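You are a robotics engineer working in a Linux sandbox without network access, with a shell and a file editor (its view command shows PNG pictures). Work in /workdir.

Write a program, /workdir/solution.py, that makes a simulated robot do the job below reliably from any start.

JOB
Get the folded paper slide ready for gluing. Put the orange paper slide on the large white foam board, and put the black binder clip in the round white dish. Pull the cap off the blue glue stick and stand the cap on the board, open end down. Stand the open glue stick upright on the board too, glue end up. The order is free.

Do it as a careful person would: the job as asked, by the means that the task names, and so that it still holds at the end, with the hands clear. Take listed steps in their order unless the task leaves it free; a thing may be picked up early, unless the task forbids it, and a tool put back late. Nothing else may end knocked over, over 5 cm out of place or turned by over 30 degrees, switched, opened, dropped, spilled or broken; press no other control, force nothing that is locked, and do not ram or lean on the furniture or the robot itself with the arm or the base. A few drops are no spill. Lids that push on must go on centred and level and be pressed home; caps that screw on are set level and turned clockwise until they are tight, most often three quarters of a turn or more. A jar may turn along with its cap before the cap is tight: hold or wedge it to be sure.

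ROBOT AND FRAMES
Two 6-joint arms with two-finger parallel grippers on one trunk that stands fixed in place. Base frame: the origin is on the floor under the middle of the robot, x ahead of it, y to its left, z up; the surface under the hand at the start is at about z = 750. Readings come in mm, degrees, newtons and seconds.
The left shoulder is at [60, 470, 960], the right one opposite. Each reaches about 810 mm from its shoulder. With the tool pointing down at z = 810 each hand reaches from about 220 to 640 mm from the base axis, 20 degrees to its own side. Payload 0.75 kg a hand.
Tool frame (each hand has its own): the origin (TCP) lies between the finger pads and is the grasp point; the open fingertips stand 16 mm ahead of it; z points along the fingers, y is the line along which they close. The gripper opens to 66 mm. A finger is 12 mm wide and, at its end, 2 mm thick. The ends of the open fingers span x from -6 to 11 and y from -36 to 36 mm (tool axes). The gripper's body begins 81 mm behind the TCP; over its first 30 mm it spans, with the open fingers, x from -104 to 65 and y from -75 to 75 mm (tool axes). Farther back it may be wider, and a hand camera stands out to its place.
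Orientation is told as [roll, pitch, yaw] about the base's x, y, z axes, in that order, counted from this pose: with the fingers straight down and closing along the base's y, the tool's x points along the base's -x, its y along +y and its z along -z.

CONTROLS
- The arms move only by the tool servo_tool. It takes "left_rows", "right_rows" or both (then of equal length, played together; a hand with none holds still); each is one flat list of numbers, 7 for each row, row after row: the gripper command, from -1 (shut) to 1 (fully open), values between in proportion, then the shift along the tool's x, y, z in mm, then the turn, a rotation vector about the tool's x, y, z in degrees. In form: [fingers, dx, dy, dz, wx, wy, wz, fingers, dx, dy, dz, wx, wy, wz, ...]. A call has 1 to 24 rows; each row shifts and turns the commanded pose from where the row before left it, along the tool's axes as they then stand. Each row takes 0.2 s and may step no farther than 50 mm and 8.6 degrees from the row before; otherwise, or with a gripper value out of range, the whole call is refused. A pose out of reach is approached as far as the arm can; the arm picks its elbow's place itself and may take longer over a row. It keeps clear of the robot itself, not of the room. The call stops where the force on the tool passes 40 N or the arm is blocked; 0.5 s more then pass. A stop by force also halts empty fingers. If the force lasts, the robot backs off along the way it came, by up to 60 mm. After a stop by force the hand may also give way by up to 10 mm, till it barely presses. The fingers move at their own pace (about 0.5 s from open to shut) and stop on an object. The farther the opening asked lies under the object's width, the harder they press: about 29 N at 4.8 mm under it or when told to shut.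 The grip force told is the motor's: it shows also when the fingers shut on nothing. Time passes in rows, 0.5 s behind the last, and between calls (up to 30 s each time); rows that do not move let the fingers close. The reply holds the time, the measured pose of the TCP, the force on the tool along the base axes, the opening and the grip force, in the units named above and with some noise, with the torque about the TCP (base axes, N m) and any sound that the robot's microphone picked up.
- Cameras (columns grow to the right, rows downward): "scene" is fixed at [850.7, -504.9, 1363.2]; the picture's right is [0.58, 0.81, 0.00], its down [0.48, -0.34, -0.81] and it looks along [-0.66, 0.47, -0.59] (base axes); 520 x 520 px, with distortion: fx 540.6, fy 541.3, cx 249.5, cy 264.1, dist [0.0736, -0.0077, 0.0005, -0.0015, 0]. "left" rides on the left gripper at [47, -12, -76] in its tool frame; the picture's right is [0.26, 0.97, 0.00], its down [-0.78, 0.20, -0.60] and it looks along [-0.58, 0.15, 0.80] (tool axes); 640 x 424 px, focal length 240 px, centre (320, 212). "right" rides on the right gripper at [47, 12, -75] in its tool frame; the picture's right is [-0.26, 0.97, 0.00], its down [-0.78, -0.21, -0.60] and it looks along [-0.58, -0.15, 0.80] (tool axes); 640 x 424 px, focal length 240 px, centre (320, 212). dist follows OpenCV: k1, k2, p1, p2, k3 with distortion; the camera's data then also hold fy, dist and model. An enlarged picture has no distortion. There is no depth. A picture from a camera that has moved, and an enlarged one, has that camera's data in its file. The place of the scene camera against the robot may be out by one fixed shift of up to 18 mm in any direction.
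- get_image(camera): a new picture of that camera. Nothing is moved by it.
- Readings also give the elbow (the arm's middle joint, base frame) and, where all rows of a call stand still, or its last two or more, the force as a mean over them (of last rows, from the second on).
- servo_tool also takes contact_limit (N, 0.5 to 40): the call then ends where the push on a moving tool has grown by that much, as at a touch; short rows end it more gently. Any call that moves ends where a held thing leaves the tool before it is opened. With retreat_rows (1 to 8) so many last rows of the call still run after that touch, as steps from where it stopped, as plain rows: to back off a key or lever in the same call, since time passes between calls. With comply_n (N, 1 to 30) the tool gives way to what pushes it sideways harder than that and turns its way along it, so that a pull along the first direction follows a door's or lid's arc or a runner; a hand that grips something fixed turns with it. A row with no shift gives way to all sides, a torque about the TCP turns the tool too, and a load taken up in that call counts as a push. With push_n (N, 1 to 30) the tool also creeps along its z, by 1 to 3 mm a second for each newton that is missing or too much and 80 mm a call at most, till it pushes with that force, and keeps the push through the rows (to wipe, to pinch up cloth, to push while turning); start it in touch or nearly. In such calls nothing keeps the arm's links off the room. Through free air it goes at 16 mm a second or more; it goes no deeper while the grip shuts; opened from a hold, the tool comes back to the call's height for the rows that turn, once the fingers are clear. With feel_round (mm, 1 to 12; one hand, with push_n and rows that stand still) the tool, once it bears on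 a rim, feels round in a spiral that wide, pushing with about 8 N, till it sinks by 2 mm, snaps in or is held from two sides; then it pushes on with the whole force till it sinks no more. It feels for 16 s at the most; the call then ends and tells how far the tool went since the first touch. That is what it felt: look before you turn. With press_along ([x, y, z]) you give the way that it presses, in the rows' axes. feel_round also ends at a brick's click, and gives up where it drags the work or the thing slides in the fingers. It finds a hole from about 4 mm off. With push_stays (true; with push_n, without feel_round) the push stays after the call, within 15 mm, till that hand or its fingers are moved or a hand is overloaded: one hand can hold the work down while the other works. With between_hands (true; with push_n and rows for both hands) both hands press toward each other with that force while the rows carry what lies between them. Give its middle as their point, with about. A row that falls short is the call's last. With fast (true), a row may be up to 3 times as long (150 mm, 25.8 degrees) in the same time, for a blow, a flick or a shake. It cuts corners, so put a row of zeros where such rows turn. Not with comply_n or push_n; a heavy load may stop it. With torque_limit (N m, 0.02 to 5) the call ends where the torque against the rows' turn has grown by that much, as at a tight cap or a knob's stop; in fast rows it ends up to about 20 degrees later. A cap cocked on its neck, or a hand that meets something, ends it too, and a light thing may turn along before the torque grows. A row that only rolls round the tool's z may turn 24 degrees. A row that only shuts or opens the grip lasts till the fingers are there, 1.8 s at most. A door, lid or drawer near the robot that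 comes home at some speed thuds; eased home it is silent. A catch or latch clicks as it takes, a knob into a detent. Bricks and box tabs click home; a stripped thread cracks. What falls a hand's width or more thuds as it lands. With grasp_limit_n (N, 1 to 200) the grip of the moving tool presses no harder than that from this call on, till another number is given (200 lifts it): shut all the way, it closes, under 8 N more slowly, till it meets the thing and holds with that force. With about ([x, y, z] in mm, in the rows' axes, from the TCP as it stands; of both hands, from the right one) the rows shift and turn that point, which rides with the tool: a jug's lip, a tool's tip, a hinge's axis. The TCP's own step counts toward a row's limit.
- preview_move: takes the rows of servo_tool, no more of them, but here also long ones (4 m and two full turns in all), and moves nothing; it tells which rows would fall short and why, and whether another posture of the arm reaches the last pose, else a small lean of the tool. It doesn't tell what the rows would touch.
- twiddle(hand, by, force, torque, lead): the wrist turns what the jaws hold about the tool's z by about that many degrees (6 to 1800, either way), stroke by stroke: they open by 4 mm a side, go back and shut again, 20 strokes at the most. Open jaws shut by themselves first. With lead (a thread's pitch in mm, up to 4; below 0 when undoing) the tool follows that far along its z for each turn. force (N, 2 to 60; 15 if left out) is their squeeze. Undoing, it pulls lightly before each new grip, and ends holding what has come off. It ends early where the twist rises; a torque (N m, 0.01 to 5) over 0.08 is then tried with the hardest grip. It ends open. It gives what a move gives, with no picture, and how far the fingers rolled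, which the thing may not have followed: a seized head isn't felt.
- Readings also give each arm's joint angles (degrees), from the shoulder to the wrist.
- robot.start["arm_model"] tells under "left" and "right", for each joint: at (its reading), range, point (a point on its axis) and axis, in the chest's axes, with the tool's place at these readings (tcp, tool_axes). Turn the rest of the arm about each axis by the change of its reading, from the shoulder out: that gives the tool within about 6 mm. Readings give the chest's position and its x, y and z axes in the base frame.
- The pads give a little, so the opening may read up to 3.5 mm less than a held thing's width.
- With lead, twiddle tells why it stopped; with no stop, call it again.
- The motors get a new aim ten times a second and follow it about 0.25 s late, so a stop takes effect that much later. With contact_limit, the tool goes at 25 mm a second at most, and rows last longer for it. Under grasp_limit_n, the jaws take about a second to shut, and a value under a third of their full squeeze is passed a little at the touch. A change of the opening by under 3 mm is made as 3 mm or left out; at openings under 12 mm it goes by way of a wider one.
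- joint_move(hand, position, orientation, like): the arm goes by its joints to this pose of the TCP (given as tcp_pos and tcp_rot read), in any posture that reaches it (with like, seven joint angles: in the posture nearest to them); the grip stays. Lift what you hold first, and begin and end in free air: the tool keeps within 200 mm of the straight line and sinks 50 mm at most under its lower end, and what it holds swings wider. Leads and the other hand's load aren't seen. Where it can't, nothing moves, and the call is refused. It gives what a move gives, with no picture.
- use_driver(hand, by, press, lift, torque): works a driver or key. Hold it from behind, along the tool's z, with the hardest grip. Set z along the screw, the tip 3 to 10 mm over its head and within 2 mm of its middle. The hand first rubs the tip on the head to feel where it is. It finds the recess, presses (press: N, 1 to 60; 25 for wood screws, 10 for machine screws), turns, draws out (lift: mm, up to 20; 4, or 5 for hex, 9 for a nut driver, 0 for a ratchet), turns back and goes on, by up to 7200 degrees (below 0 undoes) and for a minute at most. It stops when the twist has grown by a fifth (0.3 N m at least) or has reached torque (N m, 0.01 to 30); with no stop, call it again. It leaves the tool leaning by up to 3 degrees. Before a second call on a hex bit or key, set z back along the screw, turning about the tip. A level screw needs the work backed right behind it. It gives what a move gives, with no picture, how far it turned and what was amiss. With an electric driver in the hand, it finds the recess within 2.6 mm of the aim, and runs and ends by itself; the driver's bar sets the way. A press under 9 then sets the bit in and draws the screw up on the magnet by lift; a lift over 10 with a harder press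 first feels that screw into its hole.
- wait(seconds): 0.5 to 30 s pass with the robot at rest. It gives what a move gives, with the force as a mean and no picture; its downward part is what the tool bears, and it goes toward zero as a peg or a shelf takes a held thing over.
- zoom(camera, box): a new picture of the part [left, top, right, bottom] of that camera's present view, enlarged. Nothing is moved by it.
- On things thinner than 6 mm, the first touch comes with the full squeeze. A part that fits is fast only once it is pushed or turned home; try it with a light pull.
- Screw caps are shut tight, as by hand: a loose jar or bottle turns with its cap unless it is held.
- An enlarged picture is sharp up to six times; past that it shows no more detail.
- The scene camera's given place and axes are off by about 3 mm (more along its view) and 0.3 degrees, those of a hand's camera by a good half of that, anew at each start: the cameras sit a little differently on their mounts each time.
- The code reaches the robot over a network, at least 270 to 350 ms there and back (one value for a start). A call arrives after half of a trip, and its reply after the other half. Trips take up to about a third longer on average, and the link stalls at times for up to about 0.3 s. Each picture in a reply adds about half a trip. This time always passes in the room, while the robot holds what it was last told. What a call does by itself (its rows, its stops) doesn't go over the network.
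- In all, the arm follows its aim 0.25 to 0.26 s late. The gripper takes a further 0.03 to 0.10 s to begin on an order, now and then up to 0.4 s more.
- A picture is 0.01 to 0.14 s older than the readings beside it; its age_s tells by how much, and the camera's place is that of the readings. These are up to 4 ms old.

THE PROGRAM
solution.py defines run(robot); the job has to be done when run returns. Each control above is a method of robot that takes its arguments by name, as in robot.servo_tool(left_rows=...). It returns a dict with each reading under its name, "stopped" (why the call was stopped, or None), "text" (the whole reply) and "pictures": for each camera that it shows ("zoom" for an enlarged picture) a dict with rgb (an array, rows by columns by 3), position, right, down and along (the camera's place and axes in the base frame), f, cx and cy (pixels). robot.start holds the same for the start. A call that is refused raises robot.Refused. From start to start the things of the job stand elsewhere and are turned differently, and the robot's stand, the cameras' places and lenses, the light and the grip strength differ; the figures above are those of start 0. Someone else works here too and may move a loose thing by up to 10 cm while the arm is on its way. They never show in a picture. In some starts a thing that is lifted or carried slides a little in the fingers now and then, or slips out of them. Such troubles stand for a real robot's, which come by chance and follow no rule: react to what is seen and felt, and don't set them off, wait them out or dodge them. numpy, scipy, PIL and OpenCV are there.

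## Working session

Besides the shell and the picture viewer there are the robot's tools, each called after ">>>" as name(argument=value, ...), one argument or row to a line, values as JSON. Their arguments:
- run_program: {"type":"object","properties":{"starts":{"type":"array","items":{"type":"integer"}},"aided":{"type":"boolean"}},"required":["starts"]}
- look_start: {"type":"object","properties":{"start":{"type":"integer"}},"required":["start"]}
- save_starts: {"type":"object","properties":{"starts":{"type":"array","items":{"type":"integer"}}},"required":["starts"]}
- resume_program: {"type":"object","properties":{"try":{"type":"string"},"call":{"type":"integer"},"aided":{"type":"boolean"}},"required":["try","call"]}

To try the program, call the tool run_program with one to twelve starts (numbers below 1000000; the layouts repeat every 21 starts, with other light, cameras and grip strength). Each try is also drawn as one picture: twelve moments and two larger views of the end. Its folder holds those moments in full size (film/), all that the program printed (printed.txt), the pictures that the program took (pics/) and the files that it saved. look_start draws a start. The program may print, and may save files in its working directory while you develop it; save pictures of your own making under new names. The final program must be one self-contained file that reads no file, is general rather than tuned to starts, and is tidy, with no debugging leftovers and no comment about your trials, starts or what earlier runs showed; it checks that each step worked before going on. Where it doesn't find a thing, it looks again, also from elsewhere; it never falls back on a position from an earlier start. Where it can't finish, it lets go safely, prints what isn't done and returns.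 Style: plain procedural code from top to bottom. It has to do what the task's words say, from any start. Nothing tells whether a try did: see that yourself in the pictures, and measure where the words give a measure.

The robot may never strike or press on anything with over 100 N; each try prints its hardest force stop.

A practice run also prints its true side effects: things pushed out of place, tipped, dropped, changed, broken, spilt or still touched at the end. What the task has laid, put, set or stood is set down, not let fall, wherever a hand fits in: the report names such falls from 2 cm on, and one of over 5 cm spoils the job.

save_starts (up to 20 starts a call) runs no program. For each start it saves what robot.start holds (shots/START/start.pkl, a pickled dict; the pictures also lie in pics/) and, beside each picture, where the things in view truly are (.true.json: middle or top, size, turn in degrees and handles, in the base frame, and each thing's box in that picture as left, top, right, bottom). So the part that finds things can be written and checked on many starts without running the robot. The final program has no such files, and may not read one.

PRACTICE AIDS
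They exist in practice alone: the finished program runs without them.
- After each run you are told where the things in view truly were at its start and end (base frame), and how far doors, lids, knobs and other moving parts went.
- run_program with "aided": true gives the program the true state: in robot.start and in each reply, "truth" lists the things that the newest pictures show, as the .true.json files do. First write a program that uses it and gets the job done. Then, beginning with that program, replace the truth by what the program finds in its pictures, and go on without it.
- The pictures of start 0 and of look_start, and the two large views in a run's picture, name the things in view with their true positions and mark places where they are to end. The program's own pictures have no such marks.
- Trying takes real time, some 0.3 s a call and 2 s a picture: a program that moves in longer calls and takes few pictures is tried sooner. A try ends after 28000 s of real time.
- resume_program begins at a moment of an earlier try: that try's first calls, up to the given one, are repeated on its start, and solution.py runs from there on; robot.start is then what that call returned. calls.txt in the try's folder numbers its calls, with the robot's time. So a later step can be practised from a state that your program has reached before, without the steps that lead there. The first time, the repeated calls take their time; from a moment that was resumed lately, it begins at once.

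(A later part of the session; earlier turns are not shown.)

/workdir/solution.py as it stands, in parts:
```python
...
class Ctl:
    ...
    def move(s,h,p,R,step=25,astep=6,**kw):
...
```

```bash
cd /workdir; mkdir -p src; cat > src/10_base.py <<'E'
"""Get the folded paper slide ready for gluing.

The hands' true poses are found by matching the table's grain in the hand cameras against a map of it
from the scene camera. Things are found by colour and measured by fitting their outlines.
Units are millimetres and degrees; places are in the base frame.
"""
import cv2
import numpy as np
from scipy.optimize import least_squares
from scipy.spatial.transform import Rotation

HANDS = ("left", "right")
TABLE = 750.0
UP = np.array([0.0, 0.0, 1.0])
FINGERS_DOWN = np.diag([-1.0, 1.0, -1.0])
JOINTS = [0, 1, 3, 4, 5, 6]         # the third joint of the readings does not move
WIDE = 66.0                         # full opening
TIP = 16.0                          # fingertips ahead of the TCP
HAND_LENGTH = 200.0                 # wrist to TCP
REACH = 592.0                       # shoulder to wrist, short of a stretched arm
CLEAR = TABLE + 135.0               # TCP height that passes over all things

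# Calibration vector: scene camera shift and turn, then for each arm its joint offsets, the sag of four
# joints, and a shift and turn of the tool.
SCENE_PART = slice(0, 6)
ARM_PART = {"left": slice(6, 22), "right": slice(22, 38)}
NO_ERROR = np.zeros(16)
ARM_SPREAD = [2, 1, 1, 3, 2, 4] + [1] * 4 + [2] * 3 + [0.3] * 3
CALIBRATION_SPREAD = np.array([12] * 3 + [0.35] * 3 + ARM_SPREAD * 2, float)
ARM_DRIFT = np.array([0] * 10 + [0.5] * 3 + [0.08] * 3)
MAP_BOX = (160, 780, -520, 520)     # x and y range of the table's map, one pixel a millimetre


class Failed(Exception):
    """A step did not work out."""


# ---------------------------------------------------------------- geometry and kinematics

def turn(vector):
    """Rotation matrix of a rotation vector."""
    return cv2.Rodrigues(np.radians(np.asarray(vector, float)))[0]


def turn_between(a, b):
    """Rotation vector, in base axes, that takes the axes a to the axes b."""
    return Rotation.from_matrix(b @ a.T).as_rotvec(degrees=True)


def attitude(heading, tilt=0.0, lean=0.0):
    """Tool axes: the fingers point down, tilted toward the heading and leaning to its left."""
    return turn([0, 0, heading]) @ turn([lean, 0, 0]) @ turn([0, -tilt, 0]) @ FINGERS_DOWN


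def level(heading):
    return np.array([np.cos(np.radians(heading)), np.sin(np.radians(heading)), 0.0])


def heading_of(vector):
    return np.degrees(np.arctan2(vector[1], vector[0]))


def wrap(angle, period=360.0):
    return (angle + period / 2) % period - period / 2


def at_height(point, z):
    return np.array([point[0], point[1], z], float)


def apart(a, b):
    """Distance on the table."""
    return float(np.hypot(a[0] - b[0], a[1] - b[1]))


def chain(arm, q):
    """TCP, tool axes and Jacobian (per radian) of the ideal arm."""
    rot, shift, axes, points = np.eye(3), np.zeros(3), [], []
    for axis, point, angle in zip(arm["axis"], arm["point"], q - arm["zero"]):
        axes.append(rot @ axis)
        points.append(rot @ point + shift)
        step = turn(axis * angle)
        shift = shift + rot @ (point - step @ point)
        rot = rot @ step
    tcp = rot @ arm["tcp"] + shift
    return tcp, rot @ arm["axes"], np.vstack([np.cross(axes, tcp - np.array(points)).T, np.transpose(axes)])


def forward(arm, q, error=NO_ERROR):
    """TCP, tool axes and Jacobian at the read joint angles q, for an arm with the given errors."""
    tcp, axes, jacobian = chain(arm, q)
    if not error.any():
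        return tcp, axes, jacobian
    bent = q + error[:6]
    bent[1:5] += error[6:10] * jacobian[2, 1:5] / 500
    tcp, axes, jacobian = chain(arm, bent)
    return tcp + axes @ error[10:13], axes @ turn(error[13:]), jacobian


def inverse(arm, tcp, axes, seed, error=NO_ERROR):
    """Joint angles near the seed for a tool pose, or None."""
    q, weight = np.array(seed, float), np.array([1, 1, 1, 200, 200, 200.0])
    for _ in range(40):
        p, r, jacobian = forward(arm, q, error)
        miss = weight * np.r_[tcp - p, np.radians(turn_between(r, axes))]
        if np.abs(miss).max() < 0.02:
            return q
        a = jacobian * weight[:, None]
        step = np.linalg.solve(a.T @ a + 4 * np.eye(6), a.T @ miss)
        q += np.degrees(step * min(1.0, 0.3 / np.abs(step).max()))
    return None


def new_arm(start, hand):
    model, chest = start["arm_model"][hand], np.array(start["chest position"], float)
    axis = np.array(model["axis"], float)[JOINTS]
    arm = {"axis": axis / np.linalg.norm(axis, axis=1)[:, None],
           "point": np.array(model["point"], float)[JOINTS] + chest,
           "zero": np.array(model["at"], float)[JOINTS],
           "range": np.array(model["range"], float)[JOINTS],
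           "tcp": np.array(model["tcp"], float) + chest,
           "axes": Rotation.from_matrix(np.transpose(model["tool_axes"])).as_matrix(),
           "play": np.zeros((2, 6)), "opening": WIDE}
    arm["shoulder"] = arm["point"][1]
    tcp, axes = read_pose(start, hand)
    picture = start["pictures"][hand]
    arm["camera_place"] = axes.T @ (picture["position"] - tcp)
    arm["camera_axes"] = axes.T @ camera_axes(picture)
    arm["camera_shift"] = np.zeros(3)
    arm["q"] = inverse(arm, tcp, axes, arm["zero"])
    arm["aim"] = arm["q"].copy()
    return arm


def read_pose(reply, hand):
    rot = Rotation.from_euler("xyz", reply[hand + "_tcp_rot"], degrees=True).as_matrix()
    return np.array(reply[hand + "_tcp_pos"], float), rot @ FINGERS_DOWN


def new_state(robot):
    """All that the program knows: the robot's readings, its calibration and where the things are."""
    state = {"robot": robot, "now": robot.start, "calibration": np.zeros(38),
             "covariance": np.diag(CALIBRATION_SPREAD ** 2), "places": {}}
    for hand in HANDS:
        state[hand] = new_arm(robot.start, hand)
    return state


def error_of(state, hand):
    return state["calibration"][ARM_PART[hand]]


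def pose_of(state, hand):
    """Where the hand truly is."""
    return forward(state[hand], state[hand]["q"], error_of(state, hand))[:2]


def posture_for(state, hand, tcp, axes):
    """Joint angles for a true tool pose, clear of the joints' limits and of a straight wrist, or None."""
    arm = state[hand]
    wrist = tcp - HAND_LENGTH * axes[:, 2]
    if not 200 < np.linalg.norm(wrist - arm["shoulder"]) < REACH:
        return None
    side = arm["axis"][0][2]
    swing = heading_of(wrist - arm["shoulder"])
    heading = heading_of(np.cross(axes[:, 1], UP))
    q = np.array([side * swing, 35, 80, 0, 65, side * wrap(swing - heading)])
    upright = attitude(heading)
    for share in (0.0, 0.4, 0.7, 1.0):
        between = turn(share * turn_between(upright, axes)) @ upright
        q = inverse(arm, wrist + HAND_LENGTH * between[:, 2], between, q, error_of(state, hand))
        if q is None:
            return None
    inside = np.all(q > arm["range"][:, 0] + 6) and np.all(q < arm["range"][:, 1] - 6)
    return q if inside and q[4] > 14 else None


# ---------------------------------------------------------------- moving

def take_readings(state, reply):
    state["now"] = reply
    for hand in HANDS:
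        seed = np.array(reply[hand + "_joint angles"], float)[JOINTS]
        q = inverse(state[hand], *read_pose(reply, hand), seed)
        state[hand]["q"] = seed if q is None else q


def play_of(arm, q):
    """By how much each joint's aim has to lead it, backward and forward, to overcome its friction."""
    tcp, axes, _ = chain(arm, q)
    lever = apart(tcp - HAND_LENGTH * axes[:, 2], arm["shoulder"])
    usual = np.array([[-0.2, 0.65 - 0.0048 * lever, -0.45, -0.25, -0.3, -0.25], [0.2, 0.72, 0.45, 0.25, 0.3, 0.25]])
    return usual + arm["play"]


def rows_through(arm, aims):
    """Rows that take the commanded pose through these joint aims."""
    rows, (tcp, axes, _) = [], chain(arm, arm["aim"])
    for aim in aims:
        goal, goal_axes, _ = chain(arm, aim)
        shift, spin = goal - tcp, turn_between(axes, goal_axes)
        count = int(max(np.linalg.norm(shift) / 48, np.linalg.norm(spin) / 8.3)) + 1
        for _ in range(count):
            rows.append([2 * arm["opening"] / WIDE - 1, *(axes.T @ shift / count), *(axes.T @ spin / count)])
            axes = turn(spin / count) @ axes
        tcp = goal
    return rows


def send(state, hand, aims, **options):
    """Command the joint aims one after the other. Tells whether the arm was neither stopped nor fell short."""
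    arm = state[hand]
    rows = rows_through(arm, aims)
    for first in range(0, len(rows), 24):
        flat = [float(value) for row in rows[first:first + 24] for value in row]
        reply = state["robot"].servo_tool(**{hand + "_rows": flat}, **options)
        take_readings(state, reply)
        if reply["stopped"] or any("out of reach" in key for key in reply):
            print("%s hand stopped: %s" % (hand, reply["stopped"] or "out of reach"))
            arm["aim"] = arm["q"].copy()
            return False
    arm["aim"] = np.array(aims[-1])
    return True


def follow(state, hand, path, learn=True):
    """Move through joint postures, each joint's aim leading it by its play."""
    arm = state[hand]
    lead, way, last, aims = arm["aim"] - arm["q"], np.zeros(6), arm["q"], []
    for q in path:
        moving = np.abs(q - last) > [0.03, 0.035, 0.06, 0.15, 0.12, 0.2]
        way = np.where(moving, np.sign(q - last), way)
        last = np.where(moving, q, last)
        play = play_of(arm, q)
        aims.append(last + np.where(way > 0, play[1], np.where(way < 0, play[0], lead)))
    if not send(state, hand, aims + aims[-1:]):
        raise Failed("the %s hand could not finish a move" % hand)
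    if learn:
        surprise = np.clip(last - arm["q"], -0.6, 0.6) * (way != 0)
        arm["play"] += surprise * np.array([np.where(way < 0, 0.55, 0.25), np.where(way > 0, 0.55, 0.25)])


def line(state, hand, tcp, axes=None, step=20.0, learn=True):
    """Move the TCP along a straight line, by so many millimetres a row."""
    arm = state[hand]
    start, start_axes = pose_of(state, hand)
    spin = np.zeros(3) if axes is None else turn_between(start_axes, axes)
    count = int(max(np.linalg.norm(tcp - start) / step, np.linalg.norm(spin) / (step / 4))) + 1
    q, path = arm["q"], []
    for share in np.arange(1, count + 1) / count:
        q = inverse(arm, start + share * (tcp - start), turn(share * spin) @ start_axes, q, error_of(state, hand))
        if q is None:
            raise Failed("a place is out of the %s hand's reach" % hand)
        path.append(q)
    follow(state, hand, path, learn)


def settle(state, hand, tcp, axes, within=1.2, tries=6):
    """Work off what the joints' friction leaves of a move. Returns the remaining distance."""
    arm = state[hand]
    for _ in range(tries):
        here, here_axes, jacobian = forward(arm, arm["q"], error_of(state, hand))
        if np.linalg.norm(turn_between(here_axes, axes)) > 1.3 or np.linalg.norm(tcp - here) > 8:
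            line(state, hand, tcp, axes)
        elif np.linalg.norm(tcp - here) > within:
            change = np.degrees(np.linalg.solve(jacobian[:3, :3], tcp - here))
            follow(state, hand, [arm["q"] + np.r_[change, 0, 0, 0]])
        else:
            break
    return np.linalg.norm(tcp - pose_of(state, hand)[0])


def travel(state, hand, tcp, axes):
    """Go to a far pose: up, across above all things, and down."""
    arm, error = state[hand], error_of(state, hand)
    here, here_axes = pose_of(state, hand)
    if here[2] < CLEAR - 10:
        line(state, hand, at_height(here, CLEAR), here_axes, step=30)
    above = at_height(tcp, max(tcp[2], CLEAR))
    goal = posture_for(state, hand, above, axes)
    if goal is None:
        raise Failed("a place is out of the %s hand's reach" % hand)
    start, path = arm["q"], []
    count = int(np.max(np.abs(goal - start) / [4, 4, 5, 7, 7, 7])) + 1
    for share in np.arange(1, count + 1) / count:
        q = start + share * (goal - start)
        p, r, _ = forward(arm, q, error)
        if p[2] < CLEAR - 10:
            raised = inverse(arm, at_height(p, CLEAR - 10), r, q, error)
            q = q if raised is None else raised
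        path.append(q)
    follow(state, hand, path)
    if tcp[2] < above[2]:
        line(state, hand, tcp, axes)


def grip(state, hand, opening, force=200.0):
    """Open or shut the fingers with the arm at rest. Returns the opening that they come to."""
    arm = state[hand]
    arm["opening"] = opening
    send(state, hand, [arm["aim"]] * 3, grasp_limit_n=force)
    return state["now"][hand + "_opening"]


# ---------------------------------------------------------------- cameras

def camera_axes(picture):
    return Rotation.from_matrix(np.column_stack([picture["right"], picture["down"], picture["along"]])).as_matrix()


def camera_of(state, view, calibration=None):
    """True place and axes of the camera that took a view."""
    calibration = state["calibration"] if calibration is None else calibration
    if view["camera"] == "scene":
        error = calibration[SCENE_PART]
        return view["position"] + error[:3], turn(error[3:]) @ camera_axes(view)
    arm = state[view["camera"]]
    tcp, axes, _ = forward(arm, view["q"], calibration[ARM_PART[view["camera"]]])
    return tcp + axes @ (arm["camera_place"] + arm["camera_shift"]), axes @ arm["camera_axes"]


def project(view, camera, points):
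    """Pixels of points; those behind the camera land far outside the picture."""
    local = (np.asarray(points) - camera[0]) @ camera[1]
    depth = np.maximum(local[..., 2], 1.0)
    x, y = local[..., 0] / depth, local[..., 1] / depth
    if "dist" in view:
        k1, k2, p1, p2, k3 = view["dist"]
        r = np.minimum(x * x + y * y, 2.0)
        gain = 1 + r * (k1 + r * (k2 + r * k3))
        x, y = x * gain + 2 * p1 * x * y + p2 * (r + 2 * x * x), y * gain + p1 * (r + 2 * y * y) + 2 * p2 * x * y
    pixels = np.stack([view["cx"] + view["f"] * x, view["cy"] + view.get("fy", view["f"]) * y], -1)
    return np.where(local[..., 2:] > 1, np.clip(pixels, -2e4, 2e4), -2e4)


def rays_of(view, camera, pixels):
    pixels = np.asarray(pixels, float).reshape(-1, 1, 2)
    matrix = np.array([[view["f"], 0, view["cx"]], [0, view.get("fy", view["f"]), view["cy"]], [0, 0, 1]])
    flat = cv2.undistortPoints(pixels, matrix, np.array(view.get("dist", [0.0] * 5), float))[:, 0]
    return np.c_[flat, np.ones(len(flat))] @ camera[1].T


def meet_level(origin, rays, z=TABLE):
    """Where rays meet a level plane; those that never do land far away."""
    return origin + rays * ((z - origin[2]) / np.minimum(rays[..., 2:], -1e-3))


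def as_view(state, camera, picture):
    """A picture with its camera's name and, for a hand's camera, the arm's posture."""
    view = dict(picture, camera=camera)
    if camera != "scene":
        arm = state[camera]
        axes = camera_axes(picture) @ arm["camera_axes"].T
        q = inverse(arm, picture["position"] - axes @ arm["camera_place"], axes, arm["q"])
        arm["q"] = view["q"] = arm["q"] if q is None else q
        view["opening"] = state["now"][camera + "_opening"]
    return view


def snap(state, camera):
    return as_view(state, camera, state["robot"].get_image(camera=camera)["pictures"][camera])


def zoom(state, camera, box):
    reply = state["robot"].zoom(camera=camera, box=[int(round(value)) for value in box])
    return as_view(state, camera, reply["pictures"]["zoom"])


# ---------------------------------------------------------------- calibration on the table's grain

def table_grid(box):
    x, y = np.meshgrid(np.arange(box[0], box[1]), np.arange(box[2], box[3]), indexing="ij")
    return np.stack([x, y, np.full(x.shape, TABLE)], -1).astype(np.float32)


def grain_of(view, camera, points):
    """The table's fine pattern at a grid of points, scaled to even contrast; zero where no table shows."""
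    pixels = project(view, camera, points).astype(np.float32)
    image = cv2.remap(view["rgb"], pixels[..., 0], pixels[..., 1], cv2.INTER_LINEAR)
    hue, saturation, value = cv2.split(cv2.cvtColor(cv2.GaussianBlur(image, (0, 0), 1), cv2.COLOR_RGB2HSV))
    wood = (hue > 4) & (hue < 30) & (saturation > 25) & (saturation < 140) & (value > 45)
    wood = cv2.erode(wood.astype(np.uint8), np.ones((7, 7), np.uint8)).astype(np.float32)
    grey = np.log(cv2.cvtColor(image, cv2.COLOR_RGB2GRAY).astype(np.float32) + 5)

    def blur(values, width):
        return cv2.GaussianBlur(values * wood, (0, 0), width) / (cv2.GaussianBlur(wood, (0, 0), width) + 1e-4)

    fine = blur(grey, 0.8) - blur(grey, 2.5)
    return wood * fine / np.sqrt(blur(fine * fine, 6) + 1e-6)


def map_table(state):
    """Map the table's grain from enlarged scene pictures, by the scene camera's given place."""
    scene = state["robot"].start["pictures"]["scene"]
    given = (scene["position"], camera_axes(scene))
    size = scene["rgb"].shape[0]
    work = project(scene, given, table_grid((230, 660, -400, 420))[::10, ::10]).reshape(-1, 2)
    work = work[np.all((work > 0) & (work < size), axis=1)]
    side, grid = size * 0.3, table_grid(MAP_BOX)
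    low, high = work.min(0), work.max(0)
    corners = [np.linspace(a, max(a, b - side), int(np.ceil((b - a) / side))) for a, b in zip(low, high)]
    total, count = np.zeros(grid.shape[:2], np.float32), np.zeros(grid.shape[:2], np.float32)
    for left in np.minimum(corners[0], size - side):
        for top in np.minimum(corners[1], size - side):
            if np.all((work > [left, top]) & (work < [left + side, top + side]), axis=1).sum() > 100:
                grain = grain_of(zoom(state, "scene", [left, top, left + side, top + side]), given, grid)
                total += grain
                count += grain != 0
    state["map"] = total / np.maximum(count, 1)


def map_to_table(state, points, calibration):
    """Where points of the map truly lie."""
    given, error = state["robot"].start["pictures"]["scene"]["position"], calibration[SCENE_PART]
    return meet_level(given + error[:3], (points - given) @ turn(error[3:]).T)


def match_grain(state, view, calibration, search):
    """Pixels of a hand's view and the points of the map that show the same grain."""
    half, table_map = 16, state["map"]
    camera = camera_of(state, view, calibration)
    grid = table_grid(MAP_BOX)
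    points = map_to_table(state, grid, calibration)
    grain = grain_of(view, camera, points)
    coarseness = np.sum((points - camera[0]) ** 2, axis=-1) / (camera[0][2] - TABLE) / view["f"]
    seen, found, edge = [], [], half + search
    for i in range(edge, grain.shape[0] - edge, 14):
        for j in range(edge, grain.shape[1] - edge, 14):
            if coarseness[i, j] > 2.2 or grain[i, j] == 0:
                continue
            patch, around = grain[i - half:i + half, j - half:j + half], table_map[i - edge:i + edge, j - edge:j + edge]
            if np.mean(patch != 0) < 0.85 or np.mean(around != 0) < 0.4:
                continue
            score = cv2.matchTemplate(around, patch, cv2.TM_CCORR) / patch.size
            a, b = np.unravel_index(score.argmax(), score.shape)
            if 0 < a < 2 * search and 0 < b < 2 * search and score[a, b] > 0.2:
                fine = [(s[2] - s[0]) / (4 * s[1] - 2 * s[0] - 2 * s[2] + 1e-9)
                        for s in (score[a - 1:a + 2, b], score[a, b - 1:b + 2])]
                seen.append(points[i, j])
                found.append(grid[i, j] + [a + fine[0] - search, b + fine[1] - search, 0])
    if len(seen) < 12:
        return None
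    seen, found = np.array(seen), np.array(found)
    agree = cv2.findHomography(seen[:, :2], found[:, :2], cv2.RANSAC, 2.0, maxIters=5000)[1]
    if agree is None or agree.sum() < max(12, 0.25 * len(seen)):
        return None
    agree = agree.ravel() > 0
    return project(view, camera, seen[agree]), found[agree]


def calibrate(state, view):
    """Update the calibration from a hand's view (an iterated Kalman step). Tells whether the grain matched."""
    prior, covariance = state["calibration"], state["covariance"].copy()
    part = ARM_PART[view["camera"]]
    covariance[part, part] += np.diag(ARM_DRIFT ** 2)
    root = np.linalg.cholesky(covariance)
    calibration = prior
    for searches in ((8, 45), (4,)):
        match = None
        for search in searches:
            match = match or match_grain(state, view, calibration, search)
        if match is None:
            return False
        pixels, points = match
        weight = 2 * min(1.0, np.sqrt(30 / len(points)))

        def misses(scaled):
            guess = prior + root @ scaled
            camera = camera_of(state, view, guess)
            gap = meet_level(camera[0], rays_of(view, camera, pixels)) - map_to_table(state, points, guess)
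            return np.r_[weight * gap[:, :2].ravel(), scaled]

        fit = least_squares(misses, np.linalg.solve(root, calibration - prior), method="lm", x_scale=1.0)
        calibration = prior + root @ fit.x
    if np.sum(fit.x ** 2) > 80:
        return False
    state["calibration"] = calibration
    state["covariance"] = root @ np.linalg.inv(fit.jac.T @ fit.jac) @ root.T
    return True


def look(state, hand):
    """A new view from a hand's camera, which also serves the calibration."""
    view = snap(state, hand)
    view["matched"] = calibrate(state, view)
    return view
E
cat > src/dev_collect.py <<'E'


import pickle, time
def run(robot):
    S=new_state(robot);T={}
    for t in robot.start['truth']: T.setdefault(t['name'],{}).update(t)
    V=[]
    def shot(h,tag):
        t=time.time();v=look(S,h);V.append(dict(v,tag=tag,cal=S['calibration'].copy()))
        print(tag,h,v['matched'],'%.1fs'%(time.time()-t))
        return v
    t=time.time();map_table(S);print('map',time.time()-t)
    V.append(dict(as_view(S,'scene',robot.start['pictures']['scene']),tag='scene0'))
    for h in HANDS:
        v=as_view(S,h,robot.start['pictures'][h]);ok=calibrate(S,v);V.append(dict(v,tag='start',matched=ok));print(h,ok)
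    park={'left':([280,440,1000],-10),'right':([280,-440,1000],10)}
    def home(h): travel(S,h,np.array(park[h][0],float),attitude(park[h][1]));shot(h,'park')
    def hover(h,tag,p,heads,back,tilts=(0,10,20,30,40)):
        for t in tilts:
            for a in heads:
                R=attitude(a,t);P=np.array(p,float)-back*R[:,2]
                if posture_for(S,h,P,R) is not None and posture_for(S,h,at_height(P,max(P[2],CLEAR)),R) is not None:
                    travel(S,h,P,R);print('   settle',settle(S,h,P,R));return shot(h,tag)
    home('right')
    b=np.array(T['foam base board']['centre']);s=np.array(T['paper slide']['centre']);c=np.array(T['glue stick cap']['centre'])
    hover('left','board',[b[0]-30,b[1]+20,960],[0],0)
    hover('left','board',[b[0],b[1]+60,900],[-90],0)
    hover('left','boardlow',[b[0],b[1]+40,830],[-90],0)
    for o in (44,22,0,66):
        print(grip(S,'left',o));V.append(dict(snap(S,'left'),tag='fingers'))
    hover('left','slide',s,[-22],125)
    hover('left','slide',s,[-22],65)
    hover('left','slide',s,[-80,-70],75)
    hover('left','stick',c,[-90,-80],110,[45])
    hover('left','stick',c,[-90,-80],55,[45])
    home('left')
    V.append(dict(snap(S,'scene'),tag='scene1'))
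    if 'binder clip' in T:
        k=T['binder clip'];heads=sorted([wrap(k['yaw']),wrap(k['yaw']+180)],key=lambda a:abs(a-45))+[45]
        hover('right','clip',k['centre'],heads,125);hover('right','clip',k['centre'],heads,60)
    hover('right','dish',T['ramekin']['centre'],[45],150);hover('right','dish',T['ramekin']['centre'],[45],90)
    hover('right','stick',c,[70],90,[0,10])
    hover('right','stick',c,[90],90,[50])
    np.set_printoptions(precision=2,suppress=True,linewidth=200)
    print(S['calibration'][:6],S['calibration'][6:22],S['calibration'][22:],sep='\n');print(np.sqrt(np.diag(S['covariance'])))
    start={k:v for k,v in robot.start.items()}
    pickle.dump(dict(V=V,T=T,start=start,S={k:v for k,v in S.items() if k!='robot'}),open('data.pkl','wb'))
E
cat src/10_base.py src/dev_collect.py > solution.py
```

```text
(no output)
```

>>> run_program(
  starts=[0],
  aided=true,
)

```text
start 0: the program ran to its end; ended at 129 s after 88 calls; force stops 0; side effects: none; picture: runs/006_start0/film.png
truly, at the start (base frame, mm): paper slide middle [506.0, 63.0, 761.0], its own corners [[450.0, 108.0, 758.0], [435.0, 73.0, 758.0], [544.0, 32.0, 750.0], [555.0, 57.0, 750.0]], 75% lying open; foam base board top [320.0, 200.0, 755.0], turned -90.0 degrees; binder clip middle [502.0, -120.0, 758.0], turned -15.0 degrees; ramekin middle [345.0, -339.0, 773.0], turned -60.0 degrees; glue stick middle [380.0, -30.0, 791.0], turned -90.0 degrees; glue stick cap middle [380.0, -30.0, 822.0], turned -90.0 degrees; foam base board middle [320.0, 200.0, 752.0], turned -90.0 degrees; blue glue stick knob middle [380.0, -30.0, 756.0], turned to -0.0 degrees (shut 0.0, open 720.0); black binder clip jaw middle [500.0, -120.0, 758.0], turned to -0.0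 degrees (shut 0.0, open 38.0); black binder clip upper wire middle [508.0, -122.0, 766.0], turned to -0.0 degrees (shut 0.0, open 160.0); black binder clip lower wire middle [514.0, -123.0, 751.0], turned to -0.0 degrees (shut 0.0, open 160.0); paper swim ring middle [435.0, -315.0, 750.0], its own corners [[424.0, -304.0, 750.0], [424.0, -326.0, 750.0], [446.0, -326.0, 750.0], [446.0, -304.0, 750.0]], 100% lying open; paper air bed middle [546.0, -98.0, 750.0], its own corners [[530.0, -93.0, 750.0], [536.0, -112.0, 750.0], [566.0, -101.0, 750.0], [560.0, -83.0, 750.0]], 100% lying open; paper swim ring middle [543.0, -102.0, 750.0], its own corners [[532.0, -91.0, 750.0], [532.0, -113.0, 750.0], [554.0, -113.0, 750.0], [554.0, -91.0, 750.0]], 100% lying open; paper pool middle [619.0, 285.0, 767.0], turned -80.0 degrees; wooden parasol stand middle [500.0, -345.0, 763.0], turned -90.0 degrees
truly, at the end (base frame, mm): paper slide middle [506.0, 63.0, 761.0], its own corners [[450.0, 108.0, 758.0], [435.0, 73.0, 758.0], [544.0, 32.0, 750.0], [555.0, 57.0, 750.0]], 75% lying open; foam base board top [320.0, 200.0, 755.0], turned -90.0 degrees; binder clip middle [502.0, -120.0, 758.0], turned -15.0 degrees; ramekin middle [345.0, -339.0, 773.0], turned -60.0 degrees; glue stick middle [380.0, -30.0, 791.0], turned -90.0 degrees; glue stick cap middle [380.0, -30.0, 822.0], turned -90.0 degrees; black binder clip upper wire middle [508.0, -122.0, 766.0], turned to -0.0 degrees (shut 0.0, open 160.0); black binder clip jaw middle [500.0, -120.0, 758.0], turned to -0.0 degrees (shut 0.0, open 38.0); blue glue stick knob middle [380.0, -30.0, 756.0], turned to -0.0 degrees (shut 0.0, open 720.0); black binder clip lower wire middle [514.0, -123.0, 751.0], turned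 to -0.0 degrees (shut 0.0, open 160.0); paper swim ring middle [543.0, -102.0, 750.0], its own corners [[532.0, -91.0, 750.0], [532.0, -113.0, 750.0], [554.0, -113.0, 750.0], [554.0, -91.0, 750.0]], 100% lying open; paper air bed middle [546.0, -98.0, 750.0], its own corners [[530.0, -93.0, 750.0], [536.0, -112.0, 750.0], [566.0, -101.0, 750.0], [560.0, -83.0, 750.0]], 100% lying open; paper swim ring middle [435.0, -315.0, 750.0], its own corners [[424.0, -304.0, 750.0], [424.0, -326.0, 750.0], [446.0, -326.0, 750.0], [446.0, -304.0, 750.0]], 100% lying open; paper parasol middle [612.0, -126.0, 774.0], turned -75.0 degrees; wooden parasol stand middle [500.0, -345.0, 763.0], turned -90.0 degrees; paper swim ring middle [430.0, -385.0, 750.0], its own corners [[419.0, -374.0, 750.0], [419.0, -396.0, 750.0], [441.0, -396.0, 750.0], [441.0, -374.0, 750.0]], 100% lying open
truly, parts that move: blue glue stick knob turns from 0 (shut) to 720 (open) degrees: -0 at the start, -0 to -0 on the way, -0 at the end; black binder clip jaw turns from 0 (shut) to 38 (open) degrees: -0 at the start, -0 to -0 on the way, -0 at the end; black binder clip upper wire turns from 0 (shut) to 160 (open) degrees: -0 at the start, -0 to -0 on the way, -0 at the end; black binder clip lower wire turns from 0 (shut) to 160 (open) degrees: -0 at the start, -0 to -0 on the way, -0 at the end; hot glue rod slides from 0 (shut) to 45 (open) mm: 0 at the start, 0 to 0 on the way, 0 at the end; glue gun switch slides from 0 (shut) to 8 (open) mm: 0 at the start, 0 to 0 on the way, 0 at the end; glue gun trigger slides from 0 (shut) to 10 (open) mm: -0 at the start, -0 to -0 on the way, -0 at the end
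map 6.1490561962127686
left True
right True
park right True 1.3s
   settle 0.3797098713150301
board left False 1.2s
   settle 0.9142560171069692
board left False 1.3s
   settle 0.9895316693095347
boardlow left False 1.2s
44.0
22.0
0.0
65.7
   settle 0.7039563105521143
slide left False 1.2s
   settle 0.7138764926858749
slide left False 1.0s
   settle 0.2657298343551313
slide left False 1.0s
   settle 1.1152819014199444
stick left False 1.2s
   settle 1.0699827026155533
stick left False 0.9s
park left False 1.0s
   settle 3.572821427998352
clip right False 1.1s
   settle 0.6521139734924787
clip right True 1.1s
   settle 1.0139087965282265
dish right False 1.2s
   settle 0.5342932882555811
dish right True 1.3s
   settle 0.9896709757555281
stick right False 1.1s
   settle 0.7154803506122642
stick right False 1.0s
[-28.98  30.29 -17.39  -2.82   1.96  -0.03]
[ 7.1   2.03 -0.31 -2.83 -3.    5.02 -1.82  0.18  0.   -0.   -0.19 -2.08  0.65 -0.13 -0.06 -0.03]
[ 1.6  -1.42  0.14 -0.21  4.41  2.6  -1.96  2.52  0.12 -0.31  1.26 -1.2  -2.93 -1.26 -0.01 -0.62]
[1.94 3.65 1.55 0.06 0.06 0.27 0.4  0.73 0.78 0.33 0.55 0.68 0.79 0.93 1.   1.   1.99 1.95 2.   0.3  0.31 0.31 0.3  0.37 0.49 0.11 0.29 0.35 0.23 0.58 1.   0.99 1.04 1.3  1.16 0.12 0.15 0.32]
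```

```bash
cd /workdir; cat > dv.py <<'E'
import glob,pickle,types,time,sys
from PIL import Image
for f in sorted(glob.glob('/workdir/src/[0-9]*.py')): exec(compile(open(f).read(),f,'exec'))
np.set_printoptions(precision=2,suppress=True,linewidth=220)
def load(run):
    D=pickle.load(open(glob.glob(f'/workdir/runs/{run}*/data.pkl')[0],'rb'))
    S=D['S'];S['robot']=types.SimpleNamespace(start=D['start'])
    return S,D['V'],D['T']
def reset(S):
    S['calibration']=np.zeros(38);S['covariance']=np.diag(CALIBRATION_SPREAD**2)
def sheet(ims,cols,out='/tmp/a.png',size=None):
    if size: ims=[cv2.resize(i,size,interpolation=cv2.INTER_AREA if i.shape[1]>size[0] else cv2.INTER_CUBIC) for i in ims]
    ims=[i if i.ndim==3 else np.dstack([i]*3) for i in ims]
    w=max(i.shape[1] for i in ims);h=max(i.shape[0] for i in ims)
    M=np.zeros((h*((len(ims)+cols-1)//cols),w*cols,3),np.uint8)
    for k,i in enumerate(ims): M[(k//cols)*h:(k//cols)*h+i.shape[0],(k%cols)*w:(k%cols)*w+i.shape[1]]=i
    Image.fromarray(M).save(out)
E
cat > t1.py <<'E'
exec(open('dv.py').read())
S,V,T=load('006');reset(S)
for v in V[1:6]:
    for s in (8,45):
        m=match_grain(S,v,S['calibration'],s)
        print(v['tag'],v['camera'],s,None if m is None else len(m[0]))
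sheet([np.clip(128+S['map']*50,0,255).astype(np.uint8)],1)
E
python3 t1.py
```

```text
start left 8 19
start left 45 171
start right 8 None
start right 45 330
park right 8 16
park right 45 113
board left 8 41
board left 45 157
board left 8 None
board left 45 53
```

```bash
cd /workdir; python3 - <<'E'
s=open('src/10_base.py').read()
s=s.replace('''    for searches in ((8, 45), (4,)):
        match = None
        for search in searches:
            match = match or match_grain(state, view, calibration, search)
        if match is None:
''','''    for search in (45 if state[view["camera"]]["matches"] < 3 else 22, 4):
        match = match_grain(state, view, calibration, search)
        if match is None:
''')
s=s.replace('''    state["calibration"] = calibration
''','''    state[view["camera"]]["matches"] += 1
    state["calibration"] = calibration
''')
s=s.replace('"opening": WIDE}','"opening": WIDE, "matches": 0}')
s=s.replace('MAP_BOX = (160, 780, -520, 520)','MAP_BOX = (130, 800, -540, 540)')
s=s.replace("score[a, b] > 0.2:","score[a, b] > 0.25:").replace("max(12, 0.25 * len(seen))","max(12, 0.4 * len(seen))")
s=s.replace("    if agree is None or","    if DEBUG: print('      ',search,len(seen),agree.sum(),np.percentile(scs,[10,50,90]))\n    if agree is None or").replace("    seen, found, edge = [], [], half + search","    seen, found, edge = [], [], half + search;scs=[]").replace("                seen.append(points[i, j])","                seen.append(points[i, j]);scs.append(score[a,b])")
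s=s.replace('HANDS = (','DEBUG=False\nHANDS = (',1)
s=s.replace("    if np.sum(fit.x ** 2) > 80:","    if DEBUG: print('      chi',np.sum(fit.x ** 2),np.sqrt(np.mean((fit.fun[:-38]/weight)**2)))\n    if np.sum(fit.x ** 2) > 80:")
open('src/10_base.py','w').write(s)
E
cat > t1.py <<'E'
exec(open('dv.py').read())
S,V,T=load('006');reset(S);DEBUG=True
MAP_BOX = (160, 780, -520, 520)
for h in HANDS: S[h]['matches']=0
for v in V[1:]:
    if v['camera']=='scene' or v['tag']=='fingers': continue
    h=v['camera'];a=forward(S[h],v['q'],error_of(S,h))
    ok=calibrate(S,v);b=forward(S[h],v['q'],error_of(S,h))
    print(v['tag'],h,ok,b[0]-a[0],turn_between(a[1],b[1]))
print(S['calibration'][:6],S['calibration'][6:22],S['calibration'][22:],sep='\n');print(np.sqrt(np.diag(S['covariance'])))
E
python3 t1.py
```

```text
       45 196 170 [0.33 0.49 0.62]
       4 197 193 [0.41 0.65 0.85]
      chi 2.0406719400619124 0.2639786664525175
start left True [-7.14 -7.95  4.82] [-0.93 -0.4  -5.55]
       45 368 332 [0.34 0.54 0.7 ]
       4 378 377 [0.39 0.58 0.72]
      chi 2.9814061816883326 0.32945025103511305
start right True [-2.74  2.15 -2.67] [2.11 2.37 1.06]
       45 130 115 [0.34 0.55 0.67]
       4 132 131 [0.34 0.56 0.68]
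      chi 0.551857757028365 0.3220871268342853
park right True [0.52 0.72 0.82] [ 0.13  0.08 -0.12]
       45 200 185 [0.43 0.69 0.82]
       4 206 205 [0.52 0.72 0.86]
      chi 1.8416256818103753 0.15773852367834218
board left True [ 1.62 -2.12  1.03] [-0.06 -0.15 -0.06]
       45 73 60 [0.3  0.61 0.83]
       4 79 76 [0.38 0.66 0.85]
      chi 1.4645482341602132 0.4128425812659837
board left True [ 0.88  0.31 -0.59] [-0.21 -0.05 -0.02]
       22 56 51 [0.35 0.68 0.85]
       4 69 66 [0.31 0.62 0.84]
      chi 2.8855414677531037 0.44869782946542164
boardlow left True [-1.4   0.48  0.58] [ 0.07 -0.03 -0.03]
       22 151 144 [0.37 0.67 0.84]
       4 148 145 [0.38 0.68 0.85]
      chi 3.7293242029223164 0.29843254166939287
slide left True [ 1.46  1.27 -0.01] [ 0.01 -0.1   0.05]
       22 109 107 [0.44 0.71 0.83]
       4 116 113 [0.39 0.7  0.85]
      chi 0.3299241526236434 0.17904820945965416
slide left True [0.05 0.05 0.31] [ 0.    0.01 -0.01]
       22 133 131 [0.43 0.64 0.76]
       4 137 136 [0.45 0.68 0.8 ]
      chi 0.9543484241538169 0.15489788924875067
slide left True [ 0.33  0.55 -0.06] [ 0.03 -0.08  0.04]
       22 41 41 [0.61 0.78 0.85]
       4 44 44 [0.64 0.8  0.88]
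      chi 2.701587134653092 0.1251128582187978
stick left True [ 0.19  1.95 -0.57] [0.22 0.01 0.23]
       22 74 74 [0.58 0.8  0.89]
       4 74 74 [0.68 0.81 0.91]
      chi 0.16726979152651272 0.07844575998717426
stick left True [ 0.01  0.03 -0.17] [-0.03  0.02  0.01]
       22 129 128 [0.53 0.71 0.83]
       4 146 146 [0.47 0.75 0.87]
      chi 0.6996987001442414 0.16228885386381686
park left True [ 0.2  -0.28  0.09] [-0.04 -0.02 -0.02]
       45 226 208 [0.34 0.58 0.73]
       4 214 214 [0.4  0.62 0.76]
      chi 1.504878221988349 0.16598026857974882
clip right True [ 2.19 -1.15  0.61] [0.12 0.01 0.05]
       22 145 140 [0.34 0.52 0.73]
       4 140 140 [0.33 0.52 0.74]
      chi 0.4739454158899402 0.2360577355611877
clip right True [ 0.09 -0.2  -0.09] [ 0.03 -0.04 -0.01]
       22 171 165 [0.39 0.61 0.76]
       4 170 170 [0.41 0.64 0.78]
      chi 4.261739811388423 0.20993548468521345
dish right True [-2.02 -2.19 -0.82] [ 0.06 -0.26 -0.1 ]
       22 107 104 [0.41 0.64 0.79]
       4 110 110 [0.42 0.65 0.81]
      chi 0.46862387307118386 0.19059582918248572
dish right True [ 0.04  0.26 -0.19] [ 0.04 -0.03  0.01]
       22 188 181 [0.35 0.53 0.68]
       4 188 188 [0.37 0.57 0.72]
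      chi 6.7898069621440476 0.3684373116755899
stick right True [-0.99 -0.47  0.5 ] [-0.18 -0.09  0.02]
       22 67 65 [0.53 0.65 0.77]
       4 63 62 [0.5  0.66 0.8 ]
      chi 2.6805707929153098 0.12665644702423795
stick right True [-0.39  0.19  0.95] [ 0.03 -0.01  0.15]
[ 4.99  6.55 -3.55  0.02 -0.13 -0.14]
[ 0.1  -0.09 -0.02  0.22 -0.9  -5.64 -0.1   0.2  -0.28  0.01  1.06  1.74 -4.06 -0.09 -0.11 -0.  ]
[-1.49 -0.02 -0.18  3.46 -0.02 -2.13 -0.03 -0.22 -0.15  0.4   1.59  0.62  2.22  0.29 -0.1  -0.09]
[1.03 1.05 0.62 0.02 0.02 0.07 0.07 0.26 0.27 0.06 0.08 0.32 0.16 0.34 0.47 0.75 0.59 0.6  0.54 0.12 0.11 0.32 0.08 0.25 0.28 0.06 0.06 0.32 0.15 0.36 0.58 0.76 0.56 0.75 0.54 0.1  0.11 0.32]
```

```bash
cd /workdir; sed -i "s/        print(tag,h,v\['matched'\].*/        if not v['matched']: print(tag,h,'unmatched')/; s/print('   settle',settle(S,h,P,R))/e=settle(S,h,P,R);e>1.2 and print('settle %.1f'%e)/; s/print(grip(S,'left',o))/grip(S,'left',o)/; s/    print(S\['calibration'\]\[:6\].*/    print(S['calibration'][:6])/" src/dev_collect.py; cat src/10_base.py src/dev_collect.py > solution.py
```

```text
(no output)
```

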